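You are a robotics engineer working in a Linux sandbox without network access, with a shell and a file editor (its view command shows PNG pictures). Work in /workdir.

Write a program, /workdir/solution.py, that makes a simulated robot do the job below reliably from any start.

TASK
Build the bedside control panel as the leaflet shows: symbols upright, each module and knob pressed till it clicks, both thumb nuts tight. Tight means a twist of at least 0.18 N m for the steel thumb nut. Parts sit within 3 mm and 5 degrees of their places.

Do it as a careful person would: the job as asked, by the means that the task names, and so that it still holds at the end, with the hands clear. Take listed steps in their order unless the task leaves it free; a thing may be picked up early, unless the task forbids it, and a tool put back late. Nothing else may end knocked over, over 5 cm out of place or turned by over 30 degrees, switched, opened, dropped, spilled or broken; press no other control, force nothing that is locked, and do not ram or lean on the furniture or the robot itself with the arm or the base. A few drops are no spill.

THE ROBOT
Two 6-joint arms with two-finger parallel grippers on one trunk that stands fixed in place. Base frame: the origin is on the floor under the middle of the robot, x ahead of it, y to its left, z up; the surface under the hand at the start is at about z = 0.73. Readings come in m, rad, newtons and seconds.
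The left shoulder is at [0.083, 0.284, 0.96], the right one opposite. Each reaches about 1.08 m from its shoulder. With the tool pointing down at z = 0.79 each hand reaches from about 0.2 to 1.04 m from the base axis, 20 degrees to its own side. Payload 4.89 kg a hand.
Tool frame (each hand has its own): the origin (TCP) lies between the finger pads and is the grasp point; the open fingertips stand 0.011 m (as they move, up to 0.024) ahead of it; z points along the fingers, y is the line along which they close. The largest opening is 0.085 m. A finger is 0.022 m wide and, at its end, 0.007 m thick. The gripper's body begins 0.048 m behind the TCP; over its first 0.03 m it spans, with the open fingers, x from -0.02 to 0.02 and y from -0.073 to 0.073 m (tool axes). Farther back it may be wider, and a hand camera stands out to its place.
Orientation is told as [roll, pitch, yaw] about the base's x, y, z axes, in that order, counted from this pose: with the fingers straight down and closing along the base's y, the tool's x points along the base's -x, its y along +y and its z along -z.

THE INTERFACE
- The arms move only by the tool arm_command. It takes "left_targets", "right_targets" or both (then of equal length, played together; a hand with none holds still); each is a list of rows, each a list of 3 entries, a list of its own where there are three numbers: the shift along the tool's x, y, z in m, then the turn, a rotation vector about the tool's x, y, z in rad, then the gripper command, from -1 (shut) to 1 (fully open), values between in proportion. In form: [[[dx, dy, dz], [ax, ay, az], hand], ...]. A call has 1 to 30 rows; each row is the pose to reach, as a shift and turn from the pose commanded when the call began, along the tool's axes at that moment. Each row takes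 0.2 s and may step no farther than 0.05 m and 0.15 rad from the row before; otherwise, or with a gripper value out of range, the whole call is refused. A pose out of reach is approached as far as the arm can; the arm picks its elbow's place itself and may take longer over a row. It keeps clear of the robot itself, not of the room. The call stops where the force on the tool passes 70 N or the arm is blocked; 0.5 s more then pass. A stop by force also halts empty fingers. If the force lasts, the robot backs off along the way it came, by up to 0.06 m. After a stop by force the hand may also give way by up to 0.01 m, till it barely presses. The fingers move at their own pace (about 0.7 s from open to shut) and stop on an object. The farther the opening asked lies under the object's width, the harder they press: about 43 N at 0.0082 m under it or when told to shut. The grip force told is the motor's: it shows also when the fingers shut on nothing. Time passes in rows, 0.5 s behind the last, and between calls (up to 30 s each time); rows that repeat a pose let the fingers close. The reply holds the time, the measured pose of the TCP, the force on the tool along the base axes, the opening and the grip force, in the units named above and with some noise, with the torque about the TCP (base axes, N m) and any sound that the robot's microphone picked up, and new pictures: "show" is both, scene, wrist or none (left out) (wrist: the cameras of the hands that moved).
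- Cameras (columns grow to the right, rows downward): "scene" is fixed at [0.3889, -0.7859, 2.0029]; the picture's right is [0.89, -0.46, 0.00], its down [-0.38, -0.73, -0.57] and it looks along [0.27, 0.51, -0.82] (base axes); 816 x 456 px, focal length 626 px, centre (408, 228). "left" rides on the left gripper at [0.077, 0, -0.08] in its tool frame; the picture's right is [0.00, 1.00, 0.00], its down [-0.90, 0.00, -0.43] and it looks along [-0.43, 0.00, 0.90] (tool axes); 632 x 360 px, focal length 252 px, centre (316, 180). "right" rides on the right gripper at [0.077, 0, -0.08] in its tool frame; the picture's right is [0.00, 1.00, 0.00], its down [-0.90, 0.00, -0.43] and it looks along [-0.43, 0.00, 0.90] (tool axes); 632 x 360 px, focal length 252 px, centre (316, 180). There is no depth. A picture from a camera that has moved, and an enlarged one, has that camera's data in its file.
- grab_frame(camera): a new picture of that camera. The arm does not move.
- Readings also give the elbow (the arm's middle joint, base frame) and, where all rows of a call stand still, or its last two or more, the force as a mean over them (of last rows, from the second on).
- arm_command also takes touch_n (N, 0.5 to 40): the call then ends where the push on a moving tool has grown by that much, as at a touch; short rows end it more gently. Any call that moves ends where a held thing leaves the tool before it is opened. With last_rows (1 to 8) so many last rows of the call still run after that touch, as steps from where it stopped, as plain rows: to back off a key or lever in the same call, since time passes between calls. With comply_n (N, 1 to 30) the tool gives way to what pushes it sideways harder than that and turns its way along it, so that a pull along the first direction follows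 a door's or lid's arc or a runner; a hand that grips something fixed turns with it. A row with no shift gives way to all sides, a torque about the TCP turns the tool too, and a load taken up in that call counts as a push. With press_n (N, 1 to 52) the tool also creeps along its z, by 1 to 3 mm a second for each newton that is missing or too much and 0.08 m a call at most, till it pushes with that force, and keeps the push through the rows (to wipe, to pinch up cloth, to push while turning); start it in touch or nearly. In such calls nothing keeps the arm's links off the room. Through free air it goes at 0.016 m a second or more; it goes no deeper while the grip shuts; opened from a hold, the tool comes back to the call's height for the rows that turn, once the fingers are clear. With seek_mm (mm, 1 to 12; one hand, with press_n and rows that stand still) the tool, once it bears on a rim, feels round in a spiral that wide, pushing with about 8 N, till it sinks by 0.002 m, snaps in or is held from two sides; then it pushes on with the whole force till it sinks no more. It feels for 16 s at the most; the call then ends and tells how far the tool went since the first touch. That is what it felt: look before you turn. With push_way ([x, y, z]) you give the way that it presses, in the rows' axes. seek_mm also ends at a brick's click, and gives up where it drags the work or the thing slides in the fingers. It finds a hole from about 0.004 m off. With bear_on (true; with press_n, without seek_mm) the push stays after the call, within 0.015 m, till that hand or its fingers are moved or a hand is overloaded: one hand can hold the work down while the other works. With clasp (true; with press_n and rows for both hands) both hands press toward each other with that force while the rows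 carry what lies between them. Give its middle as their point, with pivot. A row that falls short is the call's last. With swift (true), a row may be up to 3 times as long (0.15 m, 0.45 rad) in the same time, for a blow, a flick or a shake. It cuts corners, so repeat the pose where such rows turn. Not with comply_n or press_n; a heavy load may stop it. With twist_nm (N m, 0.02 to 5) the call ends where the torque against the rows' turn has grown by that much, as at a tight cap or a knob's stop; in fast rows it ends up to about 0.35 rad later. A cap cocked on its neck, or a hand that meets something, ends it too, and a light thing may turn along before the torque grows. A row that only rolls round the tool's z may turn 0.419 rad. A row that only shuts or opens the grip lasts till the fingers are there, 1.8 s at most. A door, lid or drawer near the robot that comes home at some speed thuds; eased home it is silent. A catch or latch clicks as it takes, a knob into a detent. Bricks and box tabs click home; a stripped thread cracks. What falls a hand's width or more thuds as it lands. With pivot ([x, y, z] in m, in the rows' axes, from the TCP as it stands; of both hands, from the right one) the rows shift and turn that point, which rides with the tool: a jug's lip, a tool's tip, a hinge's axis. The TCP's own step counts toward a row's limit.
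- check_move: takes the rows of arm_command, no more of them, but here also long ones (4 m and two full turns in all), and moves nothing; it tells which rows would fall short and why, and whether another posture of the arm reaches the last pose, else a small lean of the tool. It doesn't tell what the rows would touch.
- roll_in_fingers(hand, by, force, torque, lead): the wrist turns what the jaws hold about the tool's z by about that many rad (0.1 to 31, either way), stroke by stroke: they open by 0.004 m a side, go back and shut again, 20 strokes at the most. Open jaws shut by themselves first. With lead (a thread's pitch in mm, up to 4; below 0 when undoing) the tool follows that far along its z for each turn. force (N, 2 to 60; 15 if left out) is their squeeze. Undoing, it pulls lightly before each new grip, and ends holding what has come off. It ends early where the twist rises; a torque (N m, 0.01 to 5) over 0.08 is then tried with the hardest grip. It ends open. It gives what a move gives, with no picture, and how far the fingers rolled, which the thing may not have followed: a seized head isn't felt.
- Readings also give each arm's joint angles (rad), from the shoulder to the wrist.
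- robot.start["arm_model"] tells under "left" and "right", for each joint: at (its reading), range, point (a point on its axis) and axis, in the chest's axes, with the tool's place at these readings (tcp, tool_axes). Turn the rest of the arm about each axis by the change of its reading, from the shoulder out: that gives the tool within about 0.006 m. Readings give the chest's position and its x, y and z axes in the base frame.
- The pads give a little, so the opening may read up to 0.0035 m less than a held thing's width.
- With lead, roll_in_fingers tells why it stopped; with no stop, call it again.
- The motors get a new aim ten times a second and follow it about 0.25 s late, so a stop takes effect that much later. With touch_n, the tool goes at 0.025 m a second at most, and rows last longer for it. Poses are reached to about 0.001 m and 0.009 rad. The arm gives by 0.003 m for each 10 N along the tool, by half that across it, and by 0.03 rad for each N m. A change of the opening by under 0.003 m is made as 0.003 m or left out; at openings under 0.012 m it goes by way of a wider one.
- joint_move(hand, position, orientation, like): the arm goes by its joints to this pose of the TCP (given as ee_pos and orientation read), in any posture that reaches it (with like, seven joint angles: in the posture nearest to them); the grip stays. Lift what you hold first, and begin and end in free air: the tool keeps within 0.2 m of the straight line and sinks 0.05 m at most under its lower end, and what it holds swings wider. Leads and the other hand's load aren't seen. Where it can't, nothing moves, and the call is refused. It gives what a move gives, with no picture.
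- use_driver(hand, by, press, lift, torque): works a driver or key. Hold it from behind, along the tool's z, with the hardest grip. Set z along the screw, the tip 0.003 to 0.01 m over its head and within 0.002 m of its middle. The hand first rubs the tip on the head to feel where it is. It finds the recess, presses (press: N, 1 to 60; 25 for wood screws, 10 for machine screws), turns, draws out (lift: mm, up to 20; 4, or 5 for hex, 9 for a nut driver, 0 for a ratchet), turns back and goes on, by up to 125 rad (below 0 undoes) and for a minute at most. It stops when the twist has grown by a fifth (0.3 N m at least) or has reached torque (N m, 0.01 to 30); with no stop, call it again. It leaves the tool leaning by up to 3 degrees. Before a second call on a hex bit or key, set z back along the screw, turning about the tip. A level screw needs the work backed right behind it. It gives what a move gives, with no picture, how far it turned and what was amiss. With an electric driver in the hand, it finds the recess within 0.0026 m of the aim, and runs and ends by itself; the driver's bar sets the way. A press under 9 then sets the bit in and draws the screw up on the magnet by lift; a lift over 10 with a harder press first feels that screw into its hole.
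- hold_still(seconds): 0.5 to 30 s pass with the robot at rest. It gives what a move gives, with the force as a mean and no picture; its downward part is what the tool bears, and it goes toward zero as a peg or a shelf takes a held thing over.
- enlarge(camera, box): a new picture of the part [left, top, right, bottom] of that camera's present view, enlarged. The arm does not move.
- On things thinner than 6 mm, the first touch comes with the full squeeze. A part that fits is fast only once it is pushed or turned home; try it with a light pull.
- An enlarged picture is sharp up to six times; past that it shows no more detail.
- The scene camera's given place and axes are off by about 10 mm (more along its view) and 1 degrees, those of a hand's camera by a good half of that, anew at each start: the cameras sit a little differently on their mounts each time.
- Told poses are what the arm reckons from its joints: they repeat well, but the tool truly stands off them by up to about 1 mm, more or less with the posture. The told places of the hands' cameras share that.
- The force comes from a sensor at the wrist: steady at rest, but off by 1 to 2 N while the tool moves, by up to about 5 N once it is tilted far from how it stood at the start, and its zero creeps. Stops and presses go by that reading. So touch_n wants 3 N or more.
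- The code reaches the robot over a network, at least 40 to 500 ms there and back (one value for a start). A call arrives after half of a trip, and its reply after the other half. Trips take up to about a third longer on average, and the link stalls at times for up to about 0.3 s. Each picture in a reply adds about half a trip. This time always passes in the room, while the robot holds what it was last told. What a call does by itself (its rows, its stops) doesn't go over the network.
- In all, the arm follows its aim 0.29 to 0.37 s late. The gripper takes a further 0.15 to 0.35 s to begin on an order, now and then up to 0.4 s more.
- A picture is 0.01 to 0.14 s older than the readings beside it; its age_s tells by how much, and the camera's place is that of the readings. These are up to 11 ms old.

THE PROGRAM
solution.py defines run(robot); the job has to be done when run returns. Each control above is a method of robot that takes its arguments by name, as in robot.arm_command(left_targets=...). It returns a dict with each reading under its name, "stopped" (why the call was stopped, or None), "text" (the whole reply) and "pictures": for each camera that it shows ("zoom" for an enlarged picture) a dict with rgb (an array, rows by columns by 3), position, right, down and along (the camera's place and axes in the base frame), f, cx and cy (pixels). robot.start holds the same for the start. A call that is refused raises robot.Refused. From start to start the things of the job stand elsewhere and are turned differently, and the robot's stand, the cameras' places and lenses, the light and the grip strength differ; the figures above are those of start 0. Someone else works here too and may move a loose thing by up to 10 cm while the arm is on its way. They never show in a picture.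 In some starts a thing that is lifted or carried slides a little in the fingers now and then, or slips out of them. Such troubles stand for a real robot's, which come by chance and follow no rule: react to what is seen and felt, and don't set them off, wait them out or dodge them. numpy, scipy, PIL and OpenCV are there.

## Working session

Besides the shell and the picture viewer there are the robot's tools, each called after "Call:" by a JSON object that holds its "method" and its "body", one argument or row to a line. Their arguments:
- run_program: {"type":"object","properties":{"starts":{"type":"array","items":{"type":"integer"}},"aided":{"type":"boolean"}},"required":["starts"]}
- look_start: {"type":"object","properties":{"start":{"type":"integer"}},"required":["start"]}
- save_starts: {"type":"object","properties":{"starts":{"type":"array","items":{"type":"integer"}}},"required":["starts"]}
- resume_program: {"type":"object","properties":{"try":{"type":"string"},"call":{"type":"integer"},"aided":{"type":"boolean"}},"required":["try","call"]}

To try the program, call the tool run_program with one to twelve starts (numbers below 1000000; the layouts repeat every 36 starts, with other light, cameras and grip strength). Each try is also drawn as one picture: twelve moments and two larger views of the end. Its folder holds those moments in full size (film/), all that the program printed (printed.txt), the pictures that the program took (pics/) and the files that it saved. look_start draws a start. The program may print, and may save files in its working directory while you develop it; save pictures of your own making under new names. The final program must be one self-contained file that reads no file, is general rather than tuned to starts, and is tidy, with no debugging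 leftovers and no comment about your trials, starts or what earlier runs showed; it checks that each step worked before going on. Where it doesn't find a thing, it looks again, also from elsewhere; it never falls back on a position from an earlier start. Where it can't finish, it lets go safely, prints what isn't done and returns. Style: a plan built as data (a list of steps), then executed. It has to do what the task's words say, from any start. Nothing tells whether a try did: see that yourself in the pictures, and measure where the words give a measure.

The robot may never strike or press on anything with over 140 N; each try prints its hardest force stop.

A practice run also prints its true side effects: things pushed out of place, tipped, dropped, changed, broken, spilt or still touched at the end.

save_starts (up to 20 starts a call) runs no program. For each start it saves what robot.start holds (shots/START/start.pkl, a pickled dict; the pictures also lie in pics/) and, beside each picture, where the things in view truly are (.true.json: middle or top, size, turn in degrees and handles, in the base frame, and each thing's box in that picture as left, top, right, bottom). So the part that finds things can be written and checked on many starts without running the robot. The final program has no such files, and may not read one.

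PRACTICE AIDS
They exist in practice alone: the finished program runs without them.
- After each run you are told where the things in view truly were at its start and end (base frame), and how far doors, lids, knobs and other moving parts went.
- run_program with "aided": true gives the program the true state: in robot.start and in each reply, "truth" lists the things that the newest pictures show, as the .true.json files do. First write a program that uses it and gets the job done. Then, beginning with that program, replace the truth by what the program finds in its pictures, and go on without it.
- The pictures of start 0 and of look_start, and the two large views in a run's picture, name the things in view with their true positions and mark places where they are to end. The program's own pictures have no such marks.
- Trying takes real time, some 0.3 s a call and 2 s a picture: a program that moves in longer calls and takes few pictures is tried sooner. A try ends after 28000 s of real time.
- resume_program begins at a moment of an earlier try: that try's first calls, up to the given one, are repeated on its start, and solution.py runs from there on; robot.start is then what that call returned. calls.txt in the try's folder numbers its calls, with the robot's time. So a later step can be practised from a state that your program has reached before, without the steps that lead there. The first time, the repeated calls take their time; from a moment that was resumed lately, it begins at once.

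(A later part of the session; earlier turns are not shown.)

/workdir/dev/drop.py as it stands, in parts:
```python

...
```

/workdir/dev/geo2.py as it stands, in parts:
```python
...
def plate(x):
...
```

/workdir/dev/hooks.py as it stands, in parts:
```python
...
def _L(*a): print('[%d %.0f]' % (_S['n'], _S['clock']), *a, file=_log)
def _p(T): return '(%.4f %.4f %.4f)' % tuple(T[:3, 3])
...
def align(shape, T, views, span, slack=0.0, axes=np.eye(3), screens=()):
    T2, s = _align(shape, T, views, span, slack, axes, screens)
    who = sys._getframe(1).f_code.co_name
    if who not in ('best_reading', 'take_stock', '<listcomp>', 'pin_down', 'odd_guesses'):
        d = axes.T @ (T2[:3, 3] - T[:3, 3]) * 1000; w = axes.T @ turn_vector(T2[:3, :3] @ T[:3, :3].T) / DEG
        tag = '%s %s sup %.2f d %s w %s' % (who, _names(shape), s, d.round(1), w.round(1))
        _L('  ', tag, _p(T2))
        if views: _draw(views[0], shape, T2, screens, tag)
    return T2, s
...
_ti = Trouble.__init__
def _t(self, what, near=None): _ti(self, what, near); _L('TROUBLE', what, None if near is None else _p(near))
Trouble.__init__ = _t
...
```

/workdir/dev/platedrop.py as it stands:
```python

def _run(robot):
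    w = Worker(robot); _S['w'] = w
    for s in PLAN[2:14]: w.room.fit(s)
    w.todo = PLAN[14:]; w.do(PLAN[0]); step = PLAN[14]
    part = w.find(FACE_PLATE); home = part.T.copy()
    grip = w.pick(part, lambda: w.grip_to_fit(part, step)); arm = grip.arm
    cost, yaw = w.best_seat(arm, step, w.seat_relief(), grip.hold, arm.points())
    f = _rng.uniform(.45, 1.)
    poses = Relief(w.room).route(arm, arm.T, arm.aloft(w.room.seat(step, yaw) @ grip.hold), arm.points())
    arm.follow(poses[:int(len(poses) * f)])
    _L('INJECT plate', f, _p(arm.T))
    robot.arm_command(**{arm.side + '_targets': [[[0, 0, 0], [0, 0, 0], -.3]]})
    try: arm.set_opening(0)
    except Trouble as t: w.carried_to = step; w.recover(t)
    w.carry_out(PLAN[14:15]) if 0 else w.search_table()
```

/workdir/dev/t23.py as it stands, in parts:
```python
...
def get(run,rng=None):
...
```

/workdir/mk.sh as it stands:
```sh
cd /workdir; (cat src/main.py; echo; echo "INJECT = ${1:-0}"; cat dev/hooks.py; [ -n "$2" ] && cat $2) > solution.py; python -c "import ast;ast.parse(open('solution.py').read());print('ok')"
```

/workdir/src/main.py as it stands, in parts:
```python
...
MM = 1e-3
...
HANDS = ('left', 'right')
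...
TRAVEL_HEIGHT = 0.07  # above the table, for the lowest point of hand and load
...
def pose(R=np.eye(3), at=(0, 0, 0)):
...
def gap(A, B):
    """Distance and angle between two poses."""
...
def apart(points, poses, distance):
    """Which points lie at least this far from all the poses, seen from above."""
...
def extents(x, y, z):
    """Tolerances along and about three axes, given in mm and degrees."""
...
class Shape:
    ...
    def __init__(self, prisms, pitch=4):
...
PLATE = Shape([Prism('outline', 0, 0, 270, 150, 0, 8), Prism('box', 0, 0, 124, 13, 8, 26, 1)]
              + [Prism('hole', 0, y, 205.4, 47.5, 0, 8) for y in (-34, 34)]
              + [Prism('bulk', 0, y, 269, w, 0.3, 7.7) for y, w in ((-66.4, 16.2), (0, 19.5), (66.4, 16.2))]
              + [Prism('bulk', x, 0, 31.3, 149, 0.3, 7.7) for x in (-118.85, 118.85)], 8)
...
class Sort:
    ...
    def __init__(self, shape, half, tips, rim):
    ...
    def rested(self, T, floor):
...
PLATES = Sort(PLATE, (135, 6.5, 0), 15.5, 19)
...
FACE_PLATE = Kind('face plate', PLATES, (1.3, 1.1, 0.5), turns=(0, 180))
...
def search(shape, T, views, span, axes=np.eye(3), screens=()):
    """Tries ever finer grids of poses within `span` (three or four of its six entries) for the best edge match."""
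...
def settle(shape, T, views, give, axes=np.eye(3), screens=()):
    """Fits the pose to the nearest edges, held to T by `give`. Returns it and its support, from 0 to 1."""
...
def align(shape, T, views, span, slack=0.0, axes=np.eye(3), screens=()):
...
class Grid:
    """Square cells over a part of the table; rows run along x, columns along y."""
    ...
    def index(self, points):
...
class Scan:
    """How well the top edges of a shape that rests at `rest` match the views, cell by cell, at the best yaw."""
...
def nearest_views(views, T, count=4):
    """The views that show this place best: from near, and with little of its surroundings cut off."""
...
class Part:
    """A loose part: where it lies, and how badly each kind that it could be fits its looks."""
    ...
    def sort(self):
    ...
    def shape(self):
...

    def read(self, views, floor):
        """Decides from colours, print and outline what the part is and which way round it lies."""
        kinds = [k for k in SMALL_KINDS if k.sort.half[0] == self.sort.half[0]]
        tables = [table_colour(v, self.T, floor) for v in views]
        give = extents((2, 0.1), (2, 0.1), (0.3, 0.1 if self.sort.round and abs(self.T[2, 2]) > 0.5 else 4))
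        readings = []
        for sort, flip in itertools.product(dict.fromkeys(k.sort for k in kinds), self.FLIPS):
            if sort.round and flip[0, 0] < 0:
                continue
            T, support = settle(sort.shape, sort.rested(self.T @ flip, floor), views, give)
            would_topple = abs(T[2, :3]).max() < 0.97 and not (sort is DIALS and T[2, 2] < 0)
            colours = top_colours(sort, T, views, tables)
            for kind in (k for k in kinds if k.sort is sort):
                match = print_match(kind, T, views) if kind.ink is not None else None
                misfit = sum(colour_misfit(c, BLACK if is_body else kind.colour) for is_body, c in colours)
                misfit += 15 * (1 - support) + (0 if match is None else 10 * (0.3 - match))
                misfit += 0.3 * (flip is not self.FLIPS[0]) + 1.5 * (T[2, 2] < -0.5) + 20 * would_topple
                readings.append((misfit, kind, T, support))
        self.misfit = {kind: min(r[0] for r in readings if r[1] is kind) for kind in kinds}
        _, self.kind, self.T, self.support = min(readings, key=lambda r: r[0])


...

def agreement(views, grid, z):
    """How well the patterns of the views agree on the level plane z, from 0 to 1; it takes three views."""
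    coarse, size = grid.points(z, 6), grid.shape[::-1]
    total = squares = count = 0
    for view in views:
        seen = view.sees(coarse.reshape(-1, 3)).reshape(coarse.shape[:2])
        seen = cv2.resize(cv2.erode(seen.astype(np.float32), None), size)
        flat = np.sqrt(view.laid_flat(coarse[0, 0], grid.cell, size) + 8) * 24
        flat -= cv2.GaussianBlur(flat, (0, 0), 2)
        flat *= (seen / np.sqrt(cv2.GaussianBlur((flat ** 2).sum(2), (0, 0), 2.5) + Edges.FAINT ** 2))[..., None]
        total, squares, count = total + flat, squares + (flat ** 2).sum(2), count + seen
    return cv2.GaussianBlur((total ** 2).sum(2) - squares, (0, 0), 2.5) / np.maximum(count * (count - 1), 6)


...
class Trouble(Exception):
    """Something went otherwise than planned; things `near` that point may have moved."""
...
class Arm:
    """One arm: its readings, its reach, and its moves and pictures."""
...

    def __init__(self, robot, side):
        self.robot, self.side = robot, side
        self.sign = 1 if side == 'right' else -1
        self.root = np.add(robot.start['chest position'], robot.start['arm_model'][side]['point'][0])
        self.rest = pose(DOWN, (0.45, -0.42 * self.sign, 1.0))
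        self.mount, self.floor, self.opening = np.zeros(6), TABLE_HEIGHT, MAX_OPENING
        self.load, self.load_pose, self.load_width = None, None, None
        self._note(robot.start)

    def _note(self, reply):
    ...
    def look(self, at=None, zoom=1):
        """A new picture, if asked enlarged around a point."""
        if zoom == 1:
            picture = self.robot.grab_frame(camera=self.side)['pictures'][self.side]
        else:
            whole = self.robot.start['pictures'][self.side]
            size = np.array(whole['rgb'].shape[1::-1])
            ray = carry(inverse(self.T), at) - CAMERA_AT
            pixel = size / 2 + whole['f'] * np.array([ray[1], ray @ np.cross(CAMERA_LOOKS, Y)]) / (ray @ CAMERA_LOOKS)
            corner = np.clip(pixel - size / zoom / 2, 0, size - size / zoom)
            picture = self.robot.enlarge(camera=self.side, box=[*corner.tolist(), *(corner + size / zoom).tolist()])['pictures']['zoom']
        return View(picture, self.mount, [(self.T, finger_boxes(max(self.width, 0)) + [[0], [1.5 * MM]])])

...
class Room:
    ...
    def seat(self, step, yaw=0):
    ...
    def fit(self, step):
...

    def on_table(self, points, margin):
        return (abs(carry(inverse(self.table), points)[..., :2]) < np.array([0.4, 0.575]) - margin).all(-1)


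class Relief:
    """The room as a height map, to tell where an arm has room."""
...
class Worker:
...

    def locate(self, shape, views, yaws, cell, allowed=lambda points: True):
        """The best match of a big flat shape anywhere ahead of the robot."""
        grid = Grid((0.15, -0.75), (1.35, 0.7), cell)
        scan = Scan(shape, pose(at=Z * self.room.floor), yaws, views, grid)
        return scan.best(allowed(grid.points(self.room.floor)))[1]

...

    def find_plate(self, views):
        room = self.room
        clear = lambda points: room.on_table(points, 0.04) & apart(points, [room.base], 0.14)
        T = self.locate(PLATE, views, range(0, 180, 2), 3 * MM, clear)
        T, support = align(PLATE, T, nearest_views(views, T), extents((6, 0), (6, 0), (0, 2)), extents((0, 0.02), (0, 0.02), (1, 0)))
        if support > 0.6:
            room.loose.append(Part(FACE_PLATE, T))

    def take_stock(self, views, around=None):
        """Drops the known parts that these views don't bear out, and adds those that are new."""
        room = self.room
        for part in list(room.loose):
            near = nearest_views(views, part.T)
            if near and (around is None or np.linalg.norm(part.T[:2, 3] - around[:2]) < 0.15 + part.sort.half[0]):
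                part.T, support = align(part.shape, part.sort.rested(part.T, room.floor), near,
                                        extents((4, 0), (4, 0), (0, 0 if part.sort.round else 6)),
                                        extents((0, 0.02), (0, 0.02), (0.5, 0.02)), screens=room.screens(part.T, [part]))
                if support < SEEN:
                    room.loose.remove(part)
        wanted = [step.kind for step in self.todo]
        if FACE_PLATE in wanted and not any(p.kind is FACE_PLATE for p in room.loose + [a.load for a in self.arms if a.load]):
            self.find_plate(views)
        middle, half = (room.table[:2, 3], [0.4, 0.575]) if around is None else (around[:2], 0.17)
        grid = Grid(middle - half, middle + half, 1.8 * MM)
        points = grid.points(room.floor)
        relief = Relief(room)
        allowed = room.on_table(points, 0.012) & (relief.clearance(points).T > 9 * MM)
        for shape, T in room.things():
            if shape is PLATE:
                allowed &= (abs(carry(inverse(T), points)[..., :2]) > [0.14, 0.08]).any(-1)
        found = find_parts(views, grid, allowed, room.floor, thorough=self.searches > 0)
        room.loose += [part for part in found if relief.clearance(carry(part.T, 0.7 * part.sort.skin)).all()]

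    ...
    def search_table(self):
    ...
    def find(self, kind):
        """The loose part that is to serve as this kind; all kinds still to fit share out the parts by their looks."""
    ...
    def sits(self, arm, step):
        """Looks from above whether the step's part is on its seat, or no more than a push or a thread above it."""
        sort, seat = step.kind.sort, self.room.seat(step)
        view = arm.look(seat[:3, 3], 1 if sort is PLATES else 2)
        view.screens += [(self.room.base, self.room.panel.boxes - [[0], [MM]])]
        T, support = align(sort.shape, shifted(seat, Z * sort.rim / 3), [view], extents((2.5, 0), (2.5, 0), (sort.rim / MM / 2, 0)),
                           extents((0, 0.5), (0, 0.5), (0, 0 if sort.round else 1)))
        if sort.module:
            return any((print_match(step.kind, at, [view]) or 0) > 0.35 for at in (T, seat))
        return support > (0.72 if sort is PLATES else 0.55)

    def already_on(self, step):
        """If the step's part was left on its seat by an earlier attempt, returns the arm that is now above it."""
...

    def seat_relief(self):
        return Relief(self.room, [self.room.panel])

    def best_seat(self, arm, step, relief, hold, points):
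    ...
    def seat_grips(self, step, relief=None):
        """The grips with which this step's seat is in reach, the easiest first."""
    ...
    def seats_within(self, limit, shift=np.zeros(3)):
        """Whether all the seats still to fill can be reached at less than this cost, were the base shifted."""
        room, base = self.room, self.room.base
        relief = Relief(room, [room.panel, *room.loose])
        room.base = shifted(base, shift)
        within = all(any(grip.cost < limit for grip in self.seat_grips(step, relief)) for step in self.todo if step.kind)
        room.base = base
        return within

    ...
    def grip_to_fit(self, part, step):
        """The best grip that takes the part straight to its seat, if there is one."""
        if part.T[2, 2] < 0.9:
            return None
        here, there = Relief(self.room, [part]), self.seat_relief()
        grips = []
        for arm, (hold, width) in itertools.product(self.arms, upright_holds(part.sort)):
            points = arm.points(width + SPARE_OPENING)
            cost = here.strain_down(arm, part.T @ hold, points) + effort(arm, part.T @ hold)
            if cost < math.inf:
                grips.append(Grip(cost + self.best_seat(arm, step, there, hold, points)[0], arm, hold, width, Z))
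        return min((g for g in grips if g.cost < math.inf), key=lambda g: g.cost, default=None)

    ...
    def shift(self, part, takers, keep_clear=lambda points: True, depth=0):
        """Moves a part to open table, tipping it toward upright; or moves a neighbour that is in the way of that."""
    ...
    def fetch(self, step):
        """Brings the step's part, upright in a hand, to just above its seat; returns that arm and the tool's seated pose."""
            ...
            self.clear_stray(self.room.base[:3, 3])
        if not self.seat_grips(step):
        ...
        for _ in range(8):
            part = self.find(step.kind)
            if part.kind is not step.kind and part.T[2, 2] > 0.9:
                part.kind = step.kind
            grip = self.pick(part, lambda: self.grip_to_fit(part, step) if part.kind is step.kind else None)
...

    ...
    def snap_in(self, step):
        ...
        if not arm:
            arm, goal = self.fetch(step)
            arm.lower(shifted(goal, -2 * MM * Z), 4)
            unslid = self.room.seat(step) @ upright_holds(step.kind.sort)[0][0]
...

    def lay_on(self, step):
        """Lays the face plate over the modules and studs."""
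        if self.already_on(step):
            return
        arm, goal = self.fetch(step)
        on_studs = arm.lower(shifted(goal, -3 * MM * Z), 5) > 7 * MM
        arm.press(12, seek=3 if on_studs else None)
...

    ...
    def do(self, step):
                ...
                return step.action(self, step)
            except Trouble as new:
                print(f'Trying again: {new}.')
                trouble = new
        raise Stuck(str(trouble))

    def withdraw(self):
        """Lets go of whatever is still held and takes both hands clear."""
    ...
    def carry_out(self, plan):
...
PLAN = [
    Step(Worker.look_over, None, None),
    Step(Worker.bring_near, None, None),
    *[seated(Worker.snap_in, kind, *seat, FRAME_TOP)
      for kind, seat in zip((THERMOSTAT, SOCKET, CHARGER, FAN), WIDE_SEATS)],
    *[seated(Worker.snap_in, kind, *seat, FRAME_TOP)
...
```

```bash
cd /workdir; grep -h 'sits PLATE' runs/02[12]*/log.txt | cut -c1-120; grep -h 'inspect PLATE' runs/02[12]*/log.txt | cut -c1-120;  grep -n 'Arm(\|TRAVEL_HEIGHT\|\.rested(' src/main.py dev/*.py | grep -v main_v
```

```text
[456 1054]    sits PLATE sup 0.96 d [ 0.2  0.5 -7.3] w [ 0.  -0.3  0.2] (0.8130 0.0026 0.7547)
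[423 834]    sits PLATE sup 0.79 d [-0.6  0.  -6.3] w [ 0.  -0.   0.1] (0.6048 -0.0012 0.7552)
[389 869]    sits PLATE sup 0.46 d [0.1 1.4 3.9] w [-0.   0.1  0.1] (0.6801 -0.0664 0.7647)
[405 899]    sits PLATE sup 0.47 d [-0.1  1.5  3.8] w [ 0.  -0.1  0. ] (0.6800 -0.0660 0.7645)
[421 929]    sits PLATE sup 0.45 d [0.  1.7 3.8] w [0.  0.  0.1] (0.6801 -0.0662 0.7646)
[441 975]    sits PLATE sup 0.85 d [ 0.4 -1.1 -6. ] w [-0.1  0.2  0.1] (0.6803 -0.0691 0.7545)
[474 915]    sits PLATE sup 0.45 d [-1.6  0.   3.7] w [ 0.2 -0.3  0. ] (0.7788 -0.1226 0.7650)
[494 954]    sits PLATE sup 0.47 d [-1.5  0.1  4. ] w [ 0.4 -0.4 -0. ] (0.7788 -0.1226 0.7651)
[514 993]    sits PLATE sup 0.45 d [-1.5 -0.   3.7] w [ 0.3 -0.3 -0. ] (0.7790 -0.1227 0.7648)
[529 1018]    sits PLATE sup 0.80 d [ 0.3  0.7 -6.2] w [-0.6  0.   0.1] (0.7811 -0.1224 0.7546)
[372 840]    sits PLATE sup 0.90 d [ 0.3 -0.4 -5.9] w [-0.   0.  -0.2] (0.7463 -0.0101 0.7554)
[420 796]    sits PLATE sup 0.86 d [-0.1  0.3 -5.5] w [-0.  -0.1  0. ] (0.5652 -0.1025 0.7556)
[401 965]    sits PLATE sup 0.90 d [-0.1 -0.4 -5.8] w [-0.3  0.8  0.1] (0.7537 -0.0604 0.7557)
[391 892]    sits PLATE sup 0.87 d [-0.2 -0.7 -6.4] w [-0.1  0.1 -0.1] (0.6004 -0.1121 0.7545)
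[434 1052]    sits PLATE sup 0.89 d [-0.2  1.3 -6. ] w [-0.1 -0.1 -0.1] (0.6588 -0.1006 0.7551)
[439 986]    sits PLATE sup 0.87 d [ 0.2  0.2 -6. ] w [-0.2 -0.1  0.3] (0.6239 0.0192 0.7553)
[407 777]    sits PLATE sup 0.92 d [-0.9  0.4 -6.2] w [ 0.   0.  -0.1] (0.7255 -0.0517 0.7544)
[456 947]    sits PLATE sup 0.95 d [-0.1 -0.1 -6.4] w [-0.  -0.1  0.3] (0.7861 -0.1018 0.7543)
[438 1017]    inspect PLATE sup 0.90 d [-0.3  0.3  0.4] w [0.  0.  0.1] (0.9373 -0.3650 0.7295)
[405 805]    inspect PLATE sup 0.88 d [-0.2  0.6  0.8] w [-0.  -0.   0.1] (0.8705 -0.4749 0.7297)
[371 820]    inspect PLATE sup 0.86 d [-1.7 -1.5  0.4] w [-0.   0.   0.1] (0.7340 -0.4729 0.7287)
[391 873]    inspect PLATE sup 0.83 d [-0.5  0.3  0.3] w [-0.   0.   0.1] (0.3998 0.1765 0.7286)
[407 903]    inspect PLATE sup 0.85 d [-0.8 -0.9  0.4] w [-0.   0.   0.5] (0.3995 0.1745 0.7287)
[423 933]    inspect PLATE sup 0.83 d [-0.6 -1.4  0.5] w [-0.   0.   0.2] (0.3996 0.1735 0.7288)
[455 866]    inspect PLATE sup 0.86 d [-0.3  0.7  0.1] w [-0.   0.   0.2] (0.6167 -0.4682 0.7288)
[476 918]    inspect PLATE sup 0.87 d [-0.4 -0.5  0. ] w [-0. -0.  0.] (0.5997 -0.4256 0.7287)
[496 958]    inspect PLATE sup 0.93 d [-0.2 -0.2  0.1] w [-0.  -0.  -0.1] (0.5994 -0.4253 0.7288)
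[516 996]    inspect PLATE sup 0.89 d [-1.  -0.6  0.2] w [-0.  -0.   0.1] (0.5986 -0.4255 0.7289)
[359 812]    inspect PLATE sup 0.95 d [0.2 0.1 0.5] w [-0.  0. -0.] (0.7861 -0.3919 0.7294)
[408 774]    inspect PLATE sup 0.91 d [0.  0.3 0.4] w [-0.  -0.   0.1] (0.6924 -0.4157 0.7290)
[389 937]    inspect PLATE sup 0.94 d [0.  0.2 0.3] w [-0.   0.   0.1] (0.7590 -0.4293 0.7292)
[379 866]    inspect PLATE sup 0.91 d [ 0.3 -0.4  0.6] w [-0.  0.  0.] (0.7173 -0.4535 0.7286)
[422 1026]    inspect PLATE sup 0.93 d [0.7 0.4 0.6] w [-0.  -0.   0.1] (0.7343 -0.4515 0.7290)
[427 961]    inspect PLATE sup 0.95 d [-0.3  1.   0.4] w [-0. -0.  0.] (0.8360 -0.4411 0.7290)
[394 753]    inspect PLATE sup 0.90 d [-0.3  0.   0.5] w [-0.  0.  0.] (0.6859 -0.5123 0.7285)
[443 922]    inspect PLATE sup 0.92 d [-0.1  0.7  0.5] w [-0.  0. -0.] (0.8209 -0.4497 0.7280)
src/main.py:23:TRAVEL_HEIGHT = 0.07  # above the table, for the lowest point of hand and load
src/main.py:691:            T, support = settle(sort.shape, sort.rested(self.T @ flip, floor), views, give)
src/main.py:717:    fits = [(kind, *align(kind.sort.shape, kind.sort.rested(pose(turn(yaw * DEG * Z) @ R, T[:3, 3]), floor), views[:2],
src/main.py:736:    scans = [Scan(kind.sort.shape, kind.sort.rested(pose(R), floor), range(0, yaws, 10), views, grid) for kind, R, yaws in RESTS]
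src/main.py:859:        return shifted(T, Z * max(0, self.floor + TRAVEL_HEIGHT - lowest))
src/main.py:1099:    return [sort.rested(pose(turn(yaw * DEG * Z) @ R, at), floor) for yaw in range(0, 360, 20)]
src/main.py:1112:        self.arms = [Arm(robot, side) for side in HANDS]
src/main.py:1238:                part.T, support = align(part.shape, part.sort.rested(part.T, room.floor), near,
src/main.py:1313:        part.T, support = align(part.shape, part.sort.rested(part.T, arm.floor), [view], extents((7, 0), (7, 0), (0, spin)),
src/main.py:1542:        part.T = part.sort.rested(pose(T[:3, :3], part.T[:3, 3]), arm.floor)
dev/t13.py:11:T=DIALS.rested(pose(turn(t['yaw']*DEG*Z),t['centre']),0.73)
dev/t14.py:8:    scans = [Scan(k.sort.shape, k.sort.rested(pose(R), room.floor), range(0, yaws, 10), views, grid) for k, R, yaws in RESTS]
dev/t21.py:12:    T,s=align(SWITCH,SWITCHES.rested(pose(turn(yaw*DEG*Z)@R,(.6009,.275,0)),arm.floor),[v],extents((7,0),(7,0),(0,10)),extents((0,.02),(0,.02),(.3,.02)))
dev/t5.py:8:    sc=[Scan(k.sort.shape,k.sort.rested(pose(R),z),range(0,y,10),V,g).score for k,R,y in USUAL_RESTS[:3]]
```

```bash
cd /workdir; python - <<'E'
p='src/main.py'
s=open(p).read()
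def rep(old,new,n=1):
    global s
    assert s.count(old)==n,(s.count(old),old)
    s=s.replace(old,new)
rep('''    def read(self, views, floor):
''','''    def rested(self, floor):
        """Its pose on a table of this height. The face plate keeps its own, as it may be propped on something."""
        return self.T if self.kind is FACE_PLATE else self.sort.rested(self.T, floor)

    def read(self, views, floor):
''')
rep("part.sort.rested(part.T, room.floor), near","part.rested(room.floor), near")
rep("part.sort.rested(part.T, arm.floor), [view]","part.rested(arm.floor), [view]")
rep('''def agreement(views, grid, z):
''','''def fit_propped(shape, T, views):
    """Fits a long flat shape that may lie tilted either way, starting from a rough level pose."""
    for scale in (1, 1, 0.4):
        for span in (extents((0, 20), (20, 0), (20, 5)), extents((20, 0), (0, 10), (20, 5))):
            T = search(shape, T, views, scale * span, T[:3, :3])
        T, support = settle(shape, T, views, extents((3, 2), (3, 2), (3, 2)))
    return T, support


def agreement(views, grid, z):
''')
rep('''    def locate(self, shape, views, yaws, cell, allowed=lambda points: True):
        """The best match of a big flat shape anywhere ahead of the robot."""
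        grid = Grid((0.15, -0.75), (1.35, 0.7), cell)
        scan = Scan(shape, pose(at=Z * self.room.floor), yaws, views, grid)
''','''    def locate(self, shape, views, yaws, cell, allowed, height=0.0):
        """The best match of a big flat shape anywhere ahead of the robot."""
        grid = Grid((0.15, -0.75), (1.35, 0.7), cell)
        scan = Scan(shape, pose(at=Z * (self.room.floor + height)), yaws, views, grid)
''')
a=s.index("    def find_plate(self, views):"); b=s.index("    def take_stock(")
s=s[:a]+'''    def find_plate(self, views):
        """Looks for the face plate flat on the table, and failing that propped on the base or on a part."""
        room = self.room

        def guess(height, off_base):
            allowed = lambda points: room.on_table(points, 0.04) & apart(points, [room.base], off_base)
            T = self.locate(PLATE, views, range(0, 180, 2), 3 * MM, allowed, height)
            return PLATE, T, nearest_views(views, T)

        T, support = align(*guess(0, 0.14), extents((6, 0), (6, 0), (0, 2)), extents((0, 0.02), (0, 0.02), (1, 0)))
        if support < 0.75:
            fits = [fit_propped(*guess(*where)) for where in ((0.008, 0.14), (0.02, 0.05), (0.03, 0), (0.045, 0))]
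            T, support = max([(T, support + 0.05), *fits], key=lambda fit: fit[1])
        if support > 0.65:
            room.loose.append(Part(FACE_PLATE, T))

'''+s[b:]
rep("self.arms = [Arm(robot, side) for side in HANDS]","self.arms = [Arm(robot, side, self.room) for side in HANDS]")
rep('''    def __init__(self, robot, side):
        self.robot, self.side = robot, side
''','''    def __init__(self, robot, side, room):
        self.robot, self.side, self.room = robot, side, room
''')
rep("self.floor + TRAVEL_HEIGHT - lowest","self.floor + self.room.travel_height() - lowest")
rep('''    def on_table(self, points, margin):
''','''    def travel_height(self):
        """How high above the table the lowest point of hand and load has to stay; more over a propped face plate."""
        return 0.07 + sum(part.T[2, 3] - self.floor for part in self.loose if part.kind is FACE_PLATE)

    def on_table(self, points, margin):
''')
rep("TRAVEL_HEIGHT = 0.07  # above the table, for the lowest point of hand and load\n","")
rep('''        if self.already_on(step):
            return
        arm, goal = self.fetch(step)
        on_studs''','''        arm, goal = self.fetch(step)
        on_studs''')
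rep("        return support > (0.72 if sort is PLATES else 0.55)","        return support > 0.72 and T[2, 3] < seat[2, 3] + 4 * MM if sort is PLATES else support > 0.55")
rep('''            except Trouble as new:
                print(f'Trying again: {new}.')
                trouble = new
''','''            except Trouble as new:
                trouble = new
            except (ValueError, IndexError, cv2.error) as error:
                trouble = Trouble(f'a measurement could not be worked out ({error})')
            print(f'Trying again: {trouble}.')
''')
open(p,'w').write(s)
p='dev/hooks.py'
s=open(p).read()
s=s.replace("_L('TROUBLE', what, None if near is None else _p(near))","_L('TROUBLE', what, None if near is None else _p(near), traceback.format_exc() if 'worked out' in what else '')")
s=s.replace("'pin_down', 'odd_guesses')","'pin_down', 'odd_guesses', 'find_plate')")
open(p,'w').write(s)
p='dev/platedrop.py'
s=open(p).read()
s=s.replace("    w.carry_out(PLAN[14:15]) if 0 else w.search_table()","    w.carry_out(PLAN[14:])")
s=s.replace("_rng.uniform(.45, 1.)","_rng.uniform(.3, 1.)")
open(p,'w').write(s)
E
cat >> dev/t23.py <<'E'
E
cd dev; cat > t26.py <<'E'
from t23 import *
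for run,rng in (('025_start111',None),('026_start112',None),('027_start114',None),('026_start112',(535,558)),('027_start114',(480,489)),('025_start111',(460,470))):
    w,vs=get(run,rng); t=time.process_time(); w.find_plate(vs)
    print(run,rng,[(p.T[:3,3].round(3),p.T[2,2].round(3)) for p in w.room.loose],'cpu %.0f'%(time.process_time()-t))
E
export OMP_NUM_THREADS=1 OPENBLAS_NUM_THREADS=1; timeout 550 python t26.py; cd ..; sh mk.sh 0 dev/platedrop.py
```

```text
025_start111 None [(array([ 0.749, -0.032,  0.772]), np.float64(1.0))] cpu 16
026_start112 None [(array([ 0.569, -0.113,  0.772]), np.float64(0.974))] cpu 16
027_start114 None [(array([ 0.673, -0.2  ,  0.753]), np.float64(0.951))] cpu 17
026_start112 (535, 558) [(array([ 0.57 , -0.113,  0.772]), np.float64(0.974))] cpu 18
027_start114 (480, 489) [(array([ 0.717, -0.453,  0.728]), np.float64(1.0))] cpu 3
025_start111 (460, 470) [(array([ 0.786, -0.393,  0.729]), np.float64(1.0))] cpu 3
ok
```

Call:
{"method": "resume_program", "body": {
  "try": "022_start114",
  "call": 376
}}

```text
start 114: the program crashed; ended at 1114 s after 99 calls; force stops 0; side effects: none; picture: runs/028_start114/film.png
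truly, at the start (base frame, m): bedside panel base middle [0.6, -0.112, 0.752], turned -99.0 degrees; face plate middle [0.717, -0.453, 0.743], turned -166.0 degrees; reading lamp switch middle [0.444, -0.013, 0.741], turned 84.0 degrees; master switch middle [0.662, 0.296, 0.741], turned -27.0 degrees; night light switch middle [0.472, 0.322, 0.741], turned 137.0 degrees; privacy switch middle [0.715, 0.173, 0.741], turned 163.0 degrees; maid call switch middle [0.412, 0.11, 0.741], turned 0.0 degrees; ceiling light switch middle [0.612, 0.378, 0.741], turned -138.0 degrees; reading lamp switch middle [0.636, 0.213, 0.741], turned 52.0 degrees; thermostat module middle [0.52, 0.148, 0.748], turned -25.0 degrees; thermostat knob middle [0.737, -0.288, 0.738], turned -175.0 degrees; socket module middle [0.776, 0.294, 0.744], turned 135.0 degrees; charger module middle [0.71, 0.101, 0.744], turned 17.0 degrees; fan speed module middle [0.74, -0.131, 0.748], turned 171.0 degrees; fan speed knob middle [0.442, -0.181, 0.738], turned -26.0 degrees; steel thumb nut middle [0.473, -0.403, 0.737], turned -108.0 degrees
truly, at the end (base frame, m): bedside panel base middle [0.6, -0.112, 0.752], turned -99.0 degrees; face plate middle [0.6, -0.112, 0.769], turned -100.0 degrees; reading lamp switch middle [0.582, -0.018, 0.756], turned -99.0 degrees; ceiling light switch middle [0.556, -0.169, 0.756], turned -99.0 degrees; master switch middle [0.573, -0.068, 0.756], turned -99.0 degrees; night light switch middle [0.569, -0.093, 0.756], turned -100.0 degrees; privacy switch middle [0.565, -0.119, 0.756], turned -100.0 degrees; maid call switch middle [0.561, -0.144, 0.756], turned -100.0 degrees; ceiling light switch middle [0.577, -0.043, 0.756], turned -100.0 degrees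; reading lamp switch middle [0.552, -0.194, 0.756], turned -99.0 degrees; thermostat module middle [0.647, -0.042, 0.76], turned -100.0 degrees; thermostat knob middle [0.738, -0.289, 0.738], turned -175.0 degrees; socket module middle [0.638, -0.092, 0.756], turned 81.0 degrees; charger module middle [0.63, -0.142, 0.756], turned -100.0 degrees; fan speed module middle [0.621, -0.193, 0.76], turned -100.0 degrees; fan speed knob middle [0.442, -0.181, 0.738], turned -26.0 degrees
Traceback (most recent call last):
  File "solution.py", line 2016, in run
    try: _run(_Spy(robot))
         ~~~~^^^^^^^^^^^^^
  File "solution.py", line 2034, in _run
    w.carry_out(PLAN[14:])
    ~~~~~~~~~~~^^^^^^^^^^^
  File "solution.py", line 1884, in carry_out
    self.do(step)
    ~~~~~~~^^^^^^
  File "solution.py", line 2009, in _d
    _S['w'] = self; _do(self, step)
                    ~~~^^^^^^^^^^^^
  File "solution.py", line 1855, in do
    return step.action(self, step)
           ~~~~~~~~~~~^^^^^^^^^^^^
  File "solution.py", line 1819, in screw_on
    arm, goal = self.fetch(step)
                ~~~~~~~~~~^^^^^^
  File "solution.py", line 1672, in fetch
    grip = self.pick(part, lambda: self.grip_to_fit(part, step) if part.kind is step.kind else None)
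  File "solution.py", line 1974, in g
    r = f(self, *a, **k); post(self, r, *a, **k); return r
  File "solution.py", line 1532, in pick
    as_thought = self.inspect(arm, part)
  File "solution.py", line 1974, in g
    r = f(self, *a, **k); post(self, r, *a, **k); return r
  File "solution.py", line 1334, in inspect
    view = arm.look(part.T[:3, 3], 2 if small else 1)
  File "solution.py", line 954, in look
    whole = self.robot.start['pictures'][self.side]
            ~~~~~~~~~~~~~~~~~~~~~~~~~~~~^^^^^^^^^^^
KeyError: 'right'
```

```bash
cd /workdir; python - <<'E'
p='src/main.py'
s=open(p).read()
def rep(old,new,n=1):
    global s
    assert s.count(old)==n,(s.count(old),old)
    s=s.replace(old,new)
rep('''            picture = self.robot.grab_frame(camera=self.side)['pictures'][self.side]
        else:
            whole = self.robot.start['pictures'][self.side]
            size = np.array(whole['rgb'].shape[1::-1])
''','''            picture = self.whole = self.robot.grab_frame(camera=self.side)['pictures'][self.side]
        else:
            size = np.array(self.whole['rgb'].shape[1::-1])
''')
rep("whole['f'] * np.array","self.whole['f'] * np.array")
rep("        self.load, self.load_pose, self.load_width = None, None, None\n","        self.load, self.load_pose, self.load_width = None, None, None\n        self.whole = robot.start['pictures'].get(side)  # the last picture that was not enlarged\n")
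open(p,'w').write(s)
E
sh mk.sh 0 dev/platedrop.py; sed -n '/INJECT/,$p' runs/028_start114/log.txt | cut -c1-220 | head -60
```

```text
ok
[63 1014] INJECT plate 0.4802607080368796 (0.6623 -0.2918 0.8396)
[64 1015]     r {} [0.6624, -0.292, 0.8396] F [-0.2, -0.5, 0.7] Tz 0.01 w 0.0295   
[65 1017]     r {} [0.6624, -0.292, 0.8396] F [-0.2, -0.7, 0.7] Tz 0.01 w 0.0   
[65 1017] TROUBLE the face plate slipped out of the fingers (0.6623 -0.2918 0.8396) 
[66 1019]     r {} [0.6624, -0.292, 0.8396] F [-0.2, -0.5, 0.5] Tz 0.01 w 0.0101   
[72 1030] stock 5 cpu 51
[72 1030]       thermostat knob (0.7386 -0.2887 0.7359) up[0 0 1] sup 0.96 [3.9, 11.4]
[72 1030]       face plate (0.6628 -0.2957 0.7522) up[0 0 1] sup 1.00 [0.0]
[72 1030] STEP lay_on face plate cpu 51 mem 240
[83 1076] stock 5 cpu 52
[83 1076]       fan speed knob (0.4428 -0.1811 0.7369) up[0 0 1] sup 0.99 [2.2, 14.5]
[83 1076]       steel thumb nut (0.7536 -0.0303 0.7360) up[0 0 1] sup 0.78 [0.5, 10.2]
[83 1076]       face plate (0.6629 -0.2966 0.7519) up[0 0 1] sup 1.00 [0.0]
[83 1076]   stray None cpu 56
[85 1084]    inspect PLATE sup 0.91 d [-0.2  1.   0.5] w [-0.  -0.   0.2] (0.6627 -0.2956 0.7524)
[85 1084]    read True face plate (0.6627 -0.2956 0.7524) up[0 0 1] sup 1.00 [0.0]
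[86 1089]     r {'touch_n': 6} [0.6665, -0.3028, 0.7909] F [1.0, -0.5, 0.6] Tz 0.01 w 0.0228   
[86 1089]     lower from [ -0.2   1.2 -57.5] short -0.7 off [0.3 0.2] 0.2 deg
[87 1091]     r {} [0.6665, -0.3028, 0.791] F [1.1, -0.7, 0.9] Tz 0.01 w 0.0127   
[88 1092]   picked face plate right cost 0.2 hold z [-0. -0. -1.] y [-0. -1.  0.] up [0. 0. 1.]
[90 1095]    measure_base PANEL sup 0.87 d [-0.4 -0.  -0.1] w [ 0.  -0.  -0.2] (0.6003 -0.1115 0.7283)
[91 1095]    measure_load PLATE sup 0.89 d [0.1 0.9 0.1] w [0.4 0.2 0.1] (0.6012 -0.1112 0.7974)
[91 1095]    measure_load PLATE sup 0.89 d [0.1 0.9 0.1] w [0.4 0.2 0.1] (0.6012 -0.1112 0.7974)
[91 1095]    measure_load PLATE sup 0.91 d [-0.8  0.9  0. ] w [0.4 0.1 0. ] (0.6010 -0.1122 0.7975)
[91 1095]    measure_load PLATE sup 0.92 d [-0.8  0.9  0. ] w [0.4 0.1 0. ] (0.6010 -0.1122 0.7975)
[91 1095]    measure_load PLATE sup 0.92 d [-0.9  0.9  0. ] w [0.4 0.1 0.1] (0.6010 -0.1122 0.7975)
[92 1100]     r {'touch_n': 6} [0.5995, -0.111, 0.8165] F [0.6, -0.4, -1.4] Tz 0.0 w 0.0127   
[92 1100]     lower from [ -1.1  -0.2 -20.2] short -0.3 off [ 0.3 -0.1] 0.5 deg
[93 1103]     r {'touch_n': 5} [0.5997, -0.1112, 0.7943] F [-0.7, -0.1, -0.6] Tz 0.06 w 0.0127 stopped in row 12 (right hand): the force on the tool changed by as much as was asked; the commanded pose now lies on the row
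[93 1103]     lower from [ -0.3   0.1 -25.7] short 3.5 off [ 0.5 -0.3] 0.2 deg
[94 1106]     r {'press_n': 12} [0.5999, -0.1112, 0.7943] F [-2.2, -1.6, 8.4] Tz -0.02 w 0.0127   
[95 1108]     r {} [0.5998, -0.1112, 0.7943] F [0.3, 0.2, 0.9] Tz 0.0 w 0.0204   
[97 1109]    sits PLATE sup 0.90 d [ 0.1 -1.1 -5.7] w [ 0.1  0.2 -0. ] (0.6004 -0.1126 0.7549)
[97 1109] STEP screw_on steel thumb nut cpu 56 mem 240
[99 1114] Traceback (most recent call last):
  File "solution.py", line 2016, in run
    try: _run(_Spy(robot))
         ~~~~^^^^^^^^^^^^^
  File "solution.py", line 2034, in _run
    w.carry_out(PLAN[14:])
    ~~~~~~~~~~~^^^^^^^^^^^
  File "solution.py", line 1884, in carry_out
    self.do(step)
    ~~~~~~~^^^^^^
  File "solution.py", line 2009, in _d
    _S['w'] = self; _do(self, step)
                    ~~~^^^^^^^^^^^^
  File "solution.py", line 1855, in do
    return step.action(self, step)
           ~~~~~~~~~~~^^^^^^^^^^^^
  File "solution.py", line 1819, in screw_on
    arm, goal = self.fetch(step)
                ~~~~~~~~~~^^^^^^
  File "solution.py", line 1672, in fetch
    grip = self.pick(part, lambda: self.grip_to_fit(part, step) if part.kind is step.kind else None)
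  File "solution.py", line 1974, in g
    r = f(self, *a, **k); post(self, r, *a, **k); return r
  File "solution.py", line 1532, in pick
    as_thought = self.inspect(arm, part)
  File "solution.py", line 1974, in g
```

```bash
cd /workdir; cat dev/drop.py dev/platedrop.py | sed 's/_rng.uniform(.3, 1.)/_rng.uniform(.8, 1.)/' > dev/x1.py; sh mk.sh 0 dev/x1.py
```

```text
ok
```

Call:
{"method": "resume_program", "body": {
  "try": "022_start112",
  "call": 405
}}

```text
start 112: the program ran to its end; ended at 1117 s after 144 calls; force stops 0; side effects: none; picture: runs/029_start112/film.png
truly, at the start (base frame, m): bedside panel base middle [0.565, -0.102, 0.752], turned -166.0 degrees; face plate middle [0.692, -0.415, 0.743], turned 122.0 degrees; reading lamp switch middle [0.64, 0.3, 0.741], turned -10.0 degrees; ceiling light switch middle [0.842, 0.064, 0.741], turned 139.0 degrees; master switch middle [0.799, 0.323, 0.741], turned -176.0 degrees; night light switch middle [0.803, 0.232, 0.741], turned -102.0 degrees; privacy switch middle [0.981, 0.237, 0.741], turned 27.0 degrees; maid call switch middle [0.688, 0.111, 0.741], turned 180.0 degrees; ceiling light switch middle [0.634, 0.182, 0.741], turned -22.0 degrees; reading lamp switch middle [0.706, 0.22, 0.741], turned 43.0 degrees; thermostat module middle [0.611, 0.38, 0.748], turned -35.0 degrees; thermostat knob middle [0.849, -0.1, 0.738], turned 11.0 degrees; socket module middle [0.774, 0.138, 0.744], turned -88.0 degrees; charger module middle [0.734, 0.366, 0.744], turned -17.0 degrees; fan speed module middle [0.767, -0.089, 0.748], turned -143.0 degrees; fan speed knob middle [0.786, -0.156, 0.738], turned 63.0 degrees
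truly, at the end (base frame, m): bedside panel base middle [0.565, -0.102, 0.752], turned -166.0 degrees; face plate middle [0.595, -0.176, 0.775], turned 22.0 degrees; reading lamp switch middle [0.643, -0.048, 0.756], turned -166.0 degrees; ceiling light switch middle [0.619, -0.054, 0.756], turned -166.0 degrees; master switch middle [0.594, -0.06, 0.756], turned -166.0 degrees; night light switch middle [0.569, -0.066, 0.756], turned -166.0 degrees; privacy switch middle [0.544, -0.072, 0.756], turned -166.0 degrees; maid call switch middle [0.52, -0.078, 0.756], turned -166.0 degrees; ceiling light switch middle [0.495, -0.085, 0.756], turned -167.0 degrees; reading lamp switch middle [0.47, -0.091, 0.756], turned -166.0 degrees; thermostat module middle [0.647, -0.117, 0.76], turned -167.0 degrees; thermostat knob middle [0.849, -0.1, 0.738], turned 11.0 degrees; socket module middle [0.598, -0.129, 0.756], turned -166.0 degrees; charger module middle [0.548, -0.141, 0.756], turned -167.0 degrees; fan speed module middle [0.499, -0.154, 0.76], turned -166.0 degrees; fan speed knob middle [0.786, -0.156, 0.738], turned 63.0 degrees
Trying again: a measurement could not be worked out (zero-size array to reduction operation minimum which has no identity).
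Trying again: a measurement could not be worked out (zero-size array to reduction operation minimum which has no identity).
Trying again: a measurement could not be worked out (zero-size array to reduction operation minimum which has no identity).
Trying again: a measurement could not be worked out (zero-size array to reduction operation minimum which has no identity).
Trying again: a measurement could not be worked out (zero-size array to reduction operation minimum which has no identity).
Trying again: a measurement could not be worked out (zero-size array to reduction operation minimum which has no identity).
Stopped: a measurement could not be worked out (zero-size array to reduction operation minimum which has no identity).
Not done: face plate, steel thumb nut, steel thumb nut, thermostat knob, fan speed knob.
```

```bash
cd /workdir; sed -n '/INJECT/,$p' runs/029_start112/log.txt | cut -c1-220 | head -50
```

```text
[64 908] INJECT plate 0.8493687735272785 (0.5861 -0.1514 0.8373)
[65 909]     r {} [0.5861, -0.1515, 0.8373] F [-0.3, -0.4, 0.3] Tz 0.01 w 0.0296   
[66 911]     r {} [0.5862, -0.1515, 0.8373] F [-0.1, -0.4, 0.2] Tz 0.0 w 0.0   
[66 911] TROUBLE the face plate slipped out of the fingers (0.5861 -0.1514 0.8373) 
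[67 912]     r {} [0.5855, -0.1505, 0.8374] F [-0.1, -0.4, 0.0] Tz 0.03 w 0.01   
[74 927] stock 5 cpu 55
[74 927]       face plate (0.5943 -0.1720 0.7620) up[0 0 1] sup 1.00 [0.0]
[74 927] STEP lay_on face plate cpu 55 mem 244
[85 968] stock 5 cpu 57
[85 968]       face plate (0.5942 -0.1725 0.7616) up[0 0 1] sup 1.00 [0.0]
[85 968]   stray None cpu 61
[85 968] TROUBLE a measurement could not be worked out (zero-size array to reduction operation minimum which has no identity) None Traceback (most recent call last):
  File "solution.py", line 1855, in do
    return step.action(self, step)
           ~~~~~~~~~~~^^^^^^^^^^^^
  File "solution.py", line 1807, in lay_on
    arm, goal = self.fetch(step)
                ~~~~~~~~~~^^^^^^
  File "solution.py", line 1676, in fetch
    self.shift(part, {grip.arm for grip in self.seat_grips(step)})
    ~~~~~~~~~~^^^^^^^^^^^^^^^^^^^^^^^^^^^^^^^^^^^^^^^^^^^^^^^^^^^^
  File "solution.py", line 1624, in shift
    kind, grip = part.kind, self.pick(part, choose)
                            ~~~~~~~~~^^^^^^^^^^^^^^
  File "solution.py", line 1974, in g
    r = f(self, *a, **k); post(self, r, *a, **k); return r
  File "solution.py", line 1527, in pick
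    kind, grip = part.kind, choose()
                            ~~~~~~^^
  File "solution.py", line 1619, in choose
    spots.append(self.free_spot(part, grip, takers, keep_clear))
                 ~~~~~~~~~~~~~~^^^^^^^^^^^^^^^^^^^^^^^^^^^^^^^^
  File "solution.py", line 1505, in free_spot
    awkward = np.min([reach[a] + 0.05 * (a is not arm) for a in takers], 0)
    return _wrapreduction(a, np.minimum, 'min', axis, None, out,
                          keepdims=keepdims, initial=initial, where=where)
    return ufunc.reduce(obj, axis, dtype, out, **passkwargs)
           ~~~~~~~~~~~~^^^^^^^^^^^^^^^^^^^^^^^^^^^^^^^^^^^^^
ValueError: zero-size array to reduction operation minimum which has no identity

[97 997] stock 5 cpu 62
[97 997]       face plate (0.5943 -0.1722 0.7617) up[0 0 1] sup 1.00 [0.0]
[97 997]   stray None cpu 66
[97 997] TROUBLE a measurement could not be worked out (zero-size array to reduction operation minimum which has no identity) None Traceback (most recent call last):
  File "solution.py", line 1855, in do
    return step.action(self, step)
           ~~~~~~~~~~~^^^^^^^^^^^^
  File "solution.py", line 1807, in lay_on
```

```bash
cd /workdir; python - <<'E'
p='src/main.py'
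s=open(p).read()
def rep(old,new,n=1):
    global s
    assert s.count(old)==n,(s.count(old),old)
    s=s.replace(old,new)
rep('''    def seat_relief(self):
        return Relief(self.room, [self.room.panel])
''','''    def seat_relief(self, *without):
        return Relief(self.room, [self.room.panel, *without])
''')
rep("relief = Relief(room, [room.panel, *room.loose])","relief = self.seat_relief(*room.loose)")
rep("here, there = Relief(self.room, [part]), self.seat_relief()","here, there = Relief(self.room, [part]), self.seat_relief(part)")
rep('''            part = self.find(step.kind)
            if part.kind is not step.kind and part.T[2, 2] > 0.9:
''','''            part, seat = self.find(step.kind), self.room.seat(step)
            takers = {grip.arm for grip in self.seat_grips(step, self.seat_relief(part))}
            if not takers:
                nearest = min(self.room.loose, key=lambda other: gap(other.T, seat)[0] - other.sort.half[0])
                self.shift(nearest, self.arms, lambda points: apart(points, [seat], 0.2))
                continue
            if part.kind is not step.kind and part.T[2, 2] > 0.9:
''')
rep("self.shift(part, {grip.arm for grip in self.seat_grips(step)})","self.shift(part, takers)")
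open(p,'w').write(s)
E
sh mk.sh 0 dev/x1.py
```

```text
ok
```

Call:
{"method": "resume_program", "body": {
  "try": "022_start112",
  "call": 405
}}

```text
start 112: the program ran to its end; ended at 1590 s after 375 calls; force stops 0; side effects: none; picture: runs/030_start112/film.png
truly, at the start (base frame, m): bedside panel base middle [0.565, -0.102, 0.752], turned -166.0 degrees; face plate middle [0.692, -0.415, 0.743], turned 122.0 degrees; reading lamp switch middle [0.64, 0.3, 0.741], turned -10.0 degrees; ceiling light switch middle [0.842, 0.064, 0.741], turned 139.0 degrees; master switch middle [0.799, 0.323, 0.741], turned -176.0 degrees; night light switch middle [0.803, 0.232, 0.741], turned -102.0 degrees; privacy switch middle [0.981, 0.237, 0.741], turned 27.0 degrees; maid call switch middle [0.688, 0.111, 0.741], turned 180.0 degrees; ceiling light switch middle [0.634, 0.182, 0.741], turned -22.0 degrees; reading lamp switch middle [0.706, 0.22, 0.741], turned 43.0 degrees; thermostat module middle [0.611, 0.38, 0.748], turned -35.0 degrees; thermostat knob middle [0.849, -0.1, 0.738], turned 11.0 degrees; socket module middle [0.774, 0.138, 0.744], turned -88.0 degrees; charger module middle [0.734, 0.366, 0.744], turned -17.0 degrees; fan speed module middle [0.767, -0.089, 0.748], turned -143.0 degrees; fan speed knob middle [0.786, -0.156, 0.738], turned 63.0 degrees
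truly, at the end (base frame, m): bedside panel base middle [0.565, -0.103, 0.752], turned -166.0 degrees; face plate middle [0.565, -0.103, 0.769], turned -166.0 degrees; reading lamp switch middle [0.644, -0.048, 0.756], turned -166.0 degrees; ceiling light switch middle [0.619, -0.054, 0.756], turned -166.0 degrees; master switch middle [0.594, -0.06, 0.756], turned -166.0 degrees; night light switch middle [0.569, -0.067, 0.756], turned -166.0 degrees; privacy switch middle [0.545, -0.073, 0.756], turned -166.0 degrees; maid call switch middle [0.52, -0.079, 0.756], turned -167.0 degrees; ceiling light switch middle [0.495, -0.085, 0.756], turned -167.0 degrees; reading lamp switch middle [0.47, -0.091, 0.756], turned -166.0 degrees; thermostat module middle [0.648, -0.117, 0.761], turned -167.0 degrees; thermostat knob middle [0.849, -0.1, 0.738], turned 11.0 degrees; socket module middle [0.598, -0.13, 0.756], turned -166.0 degrees; charger module middle [0.548, -0.142, 0.756], turned -167.0 degrees; fan speed module middle [0.499, -0.154, 0.761], turned -166.0 degrees; fan speed knob middle [0.786, -0.156, 0.738], turned 63.0 degrees
Trying again: the steel thumb nut slipped out of the fingers.
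Trying again: no grip reaches a stray part.
Trying again: no grip reaches a stray part.
Trying again: no grip reaches a stray part.
Trying again: the steel thumb nut is not to be seen.
Trying again: no grip reaches a stray part.
Trying again: the steel thumb nut is no longer where it was.
Stopped: the steel thumb nut is no longer where it was.
Not done: steel thumb nut, thermostat knob, fan speed knob.
```

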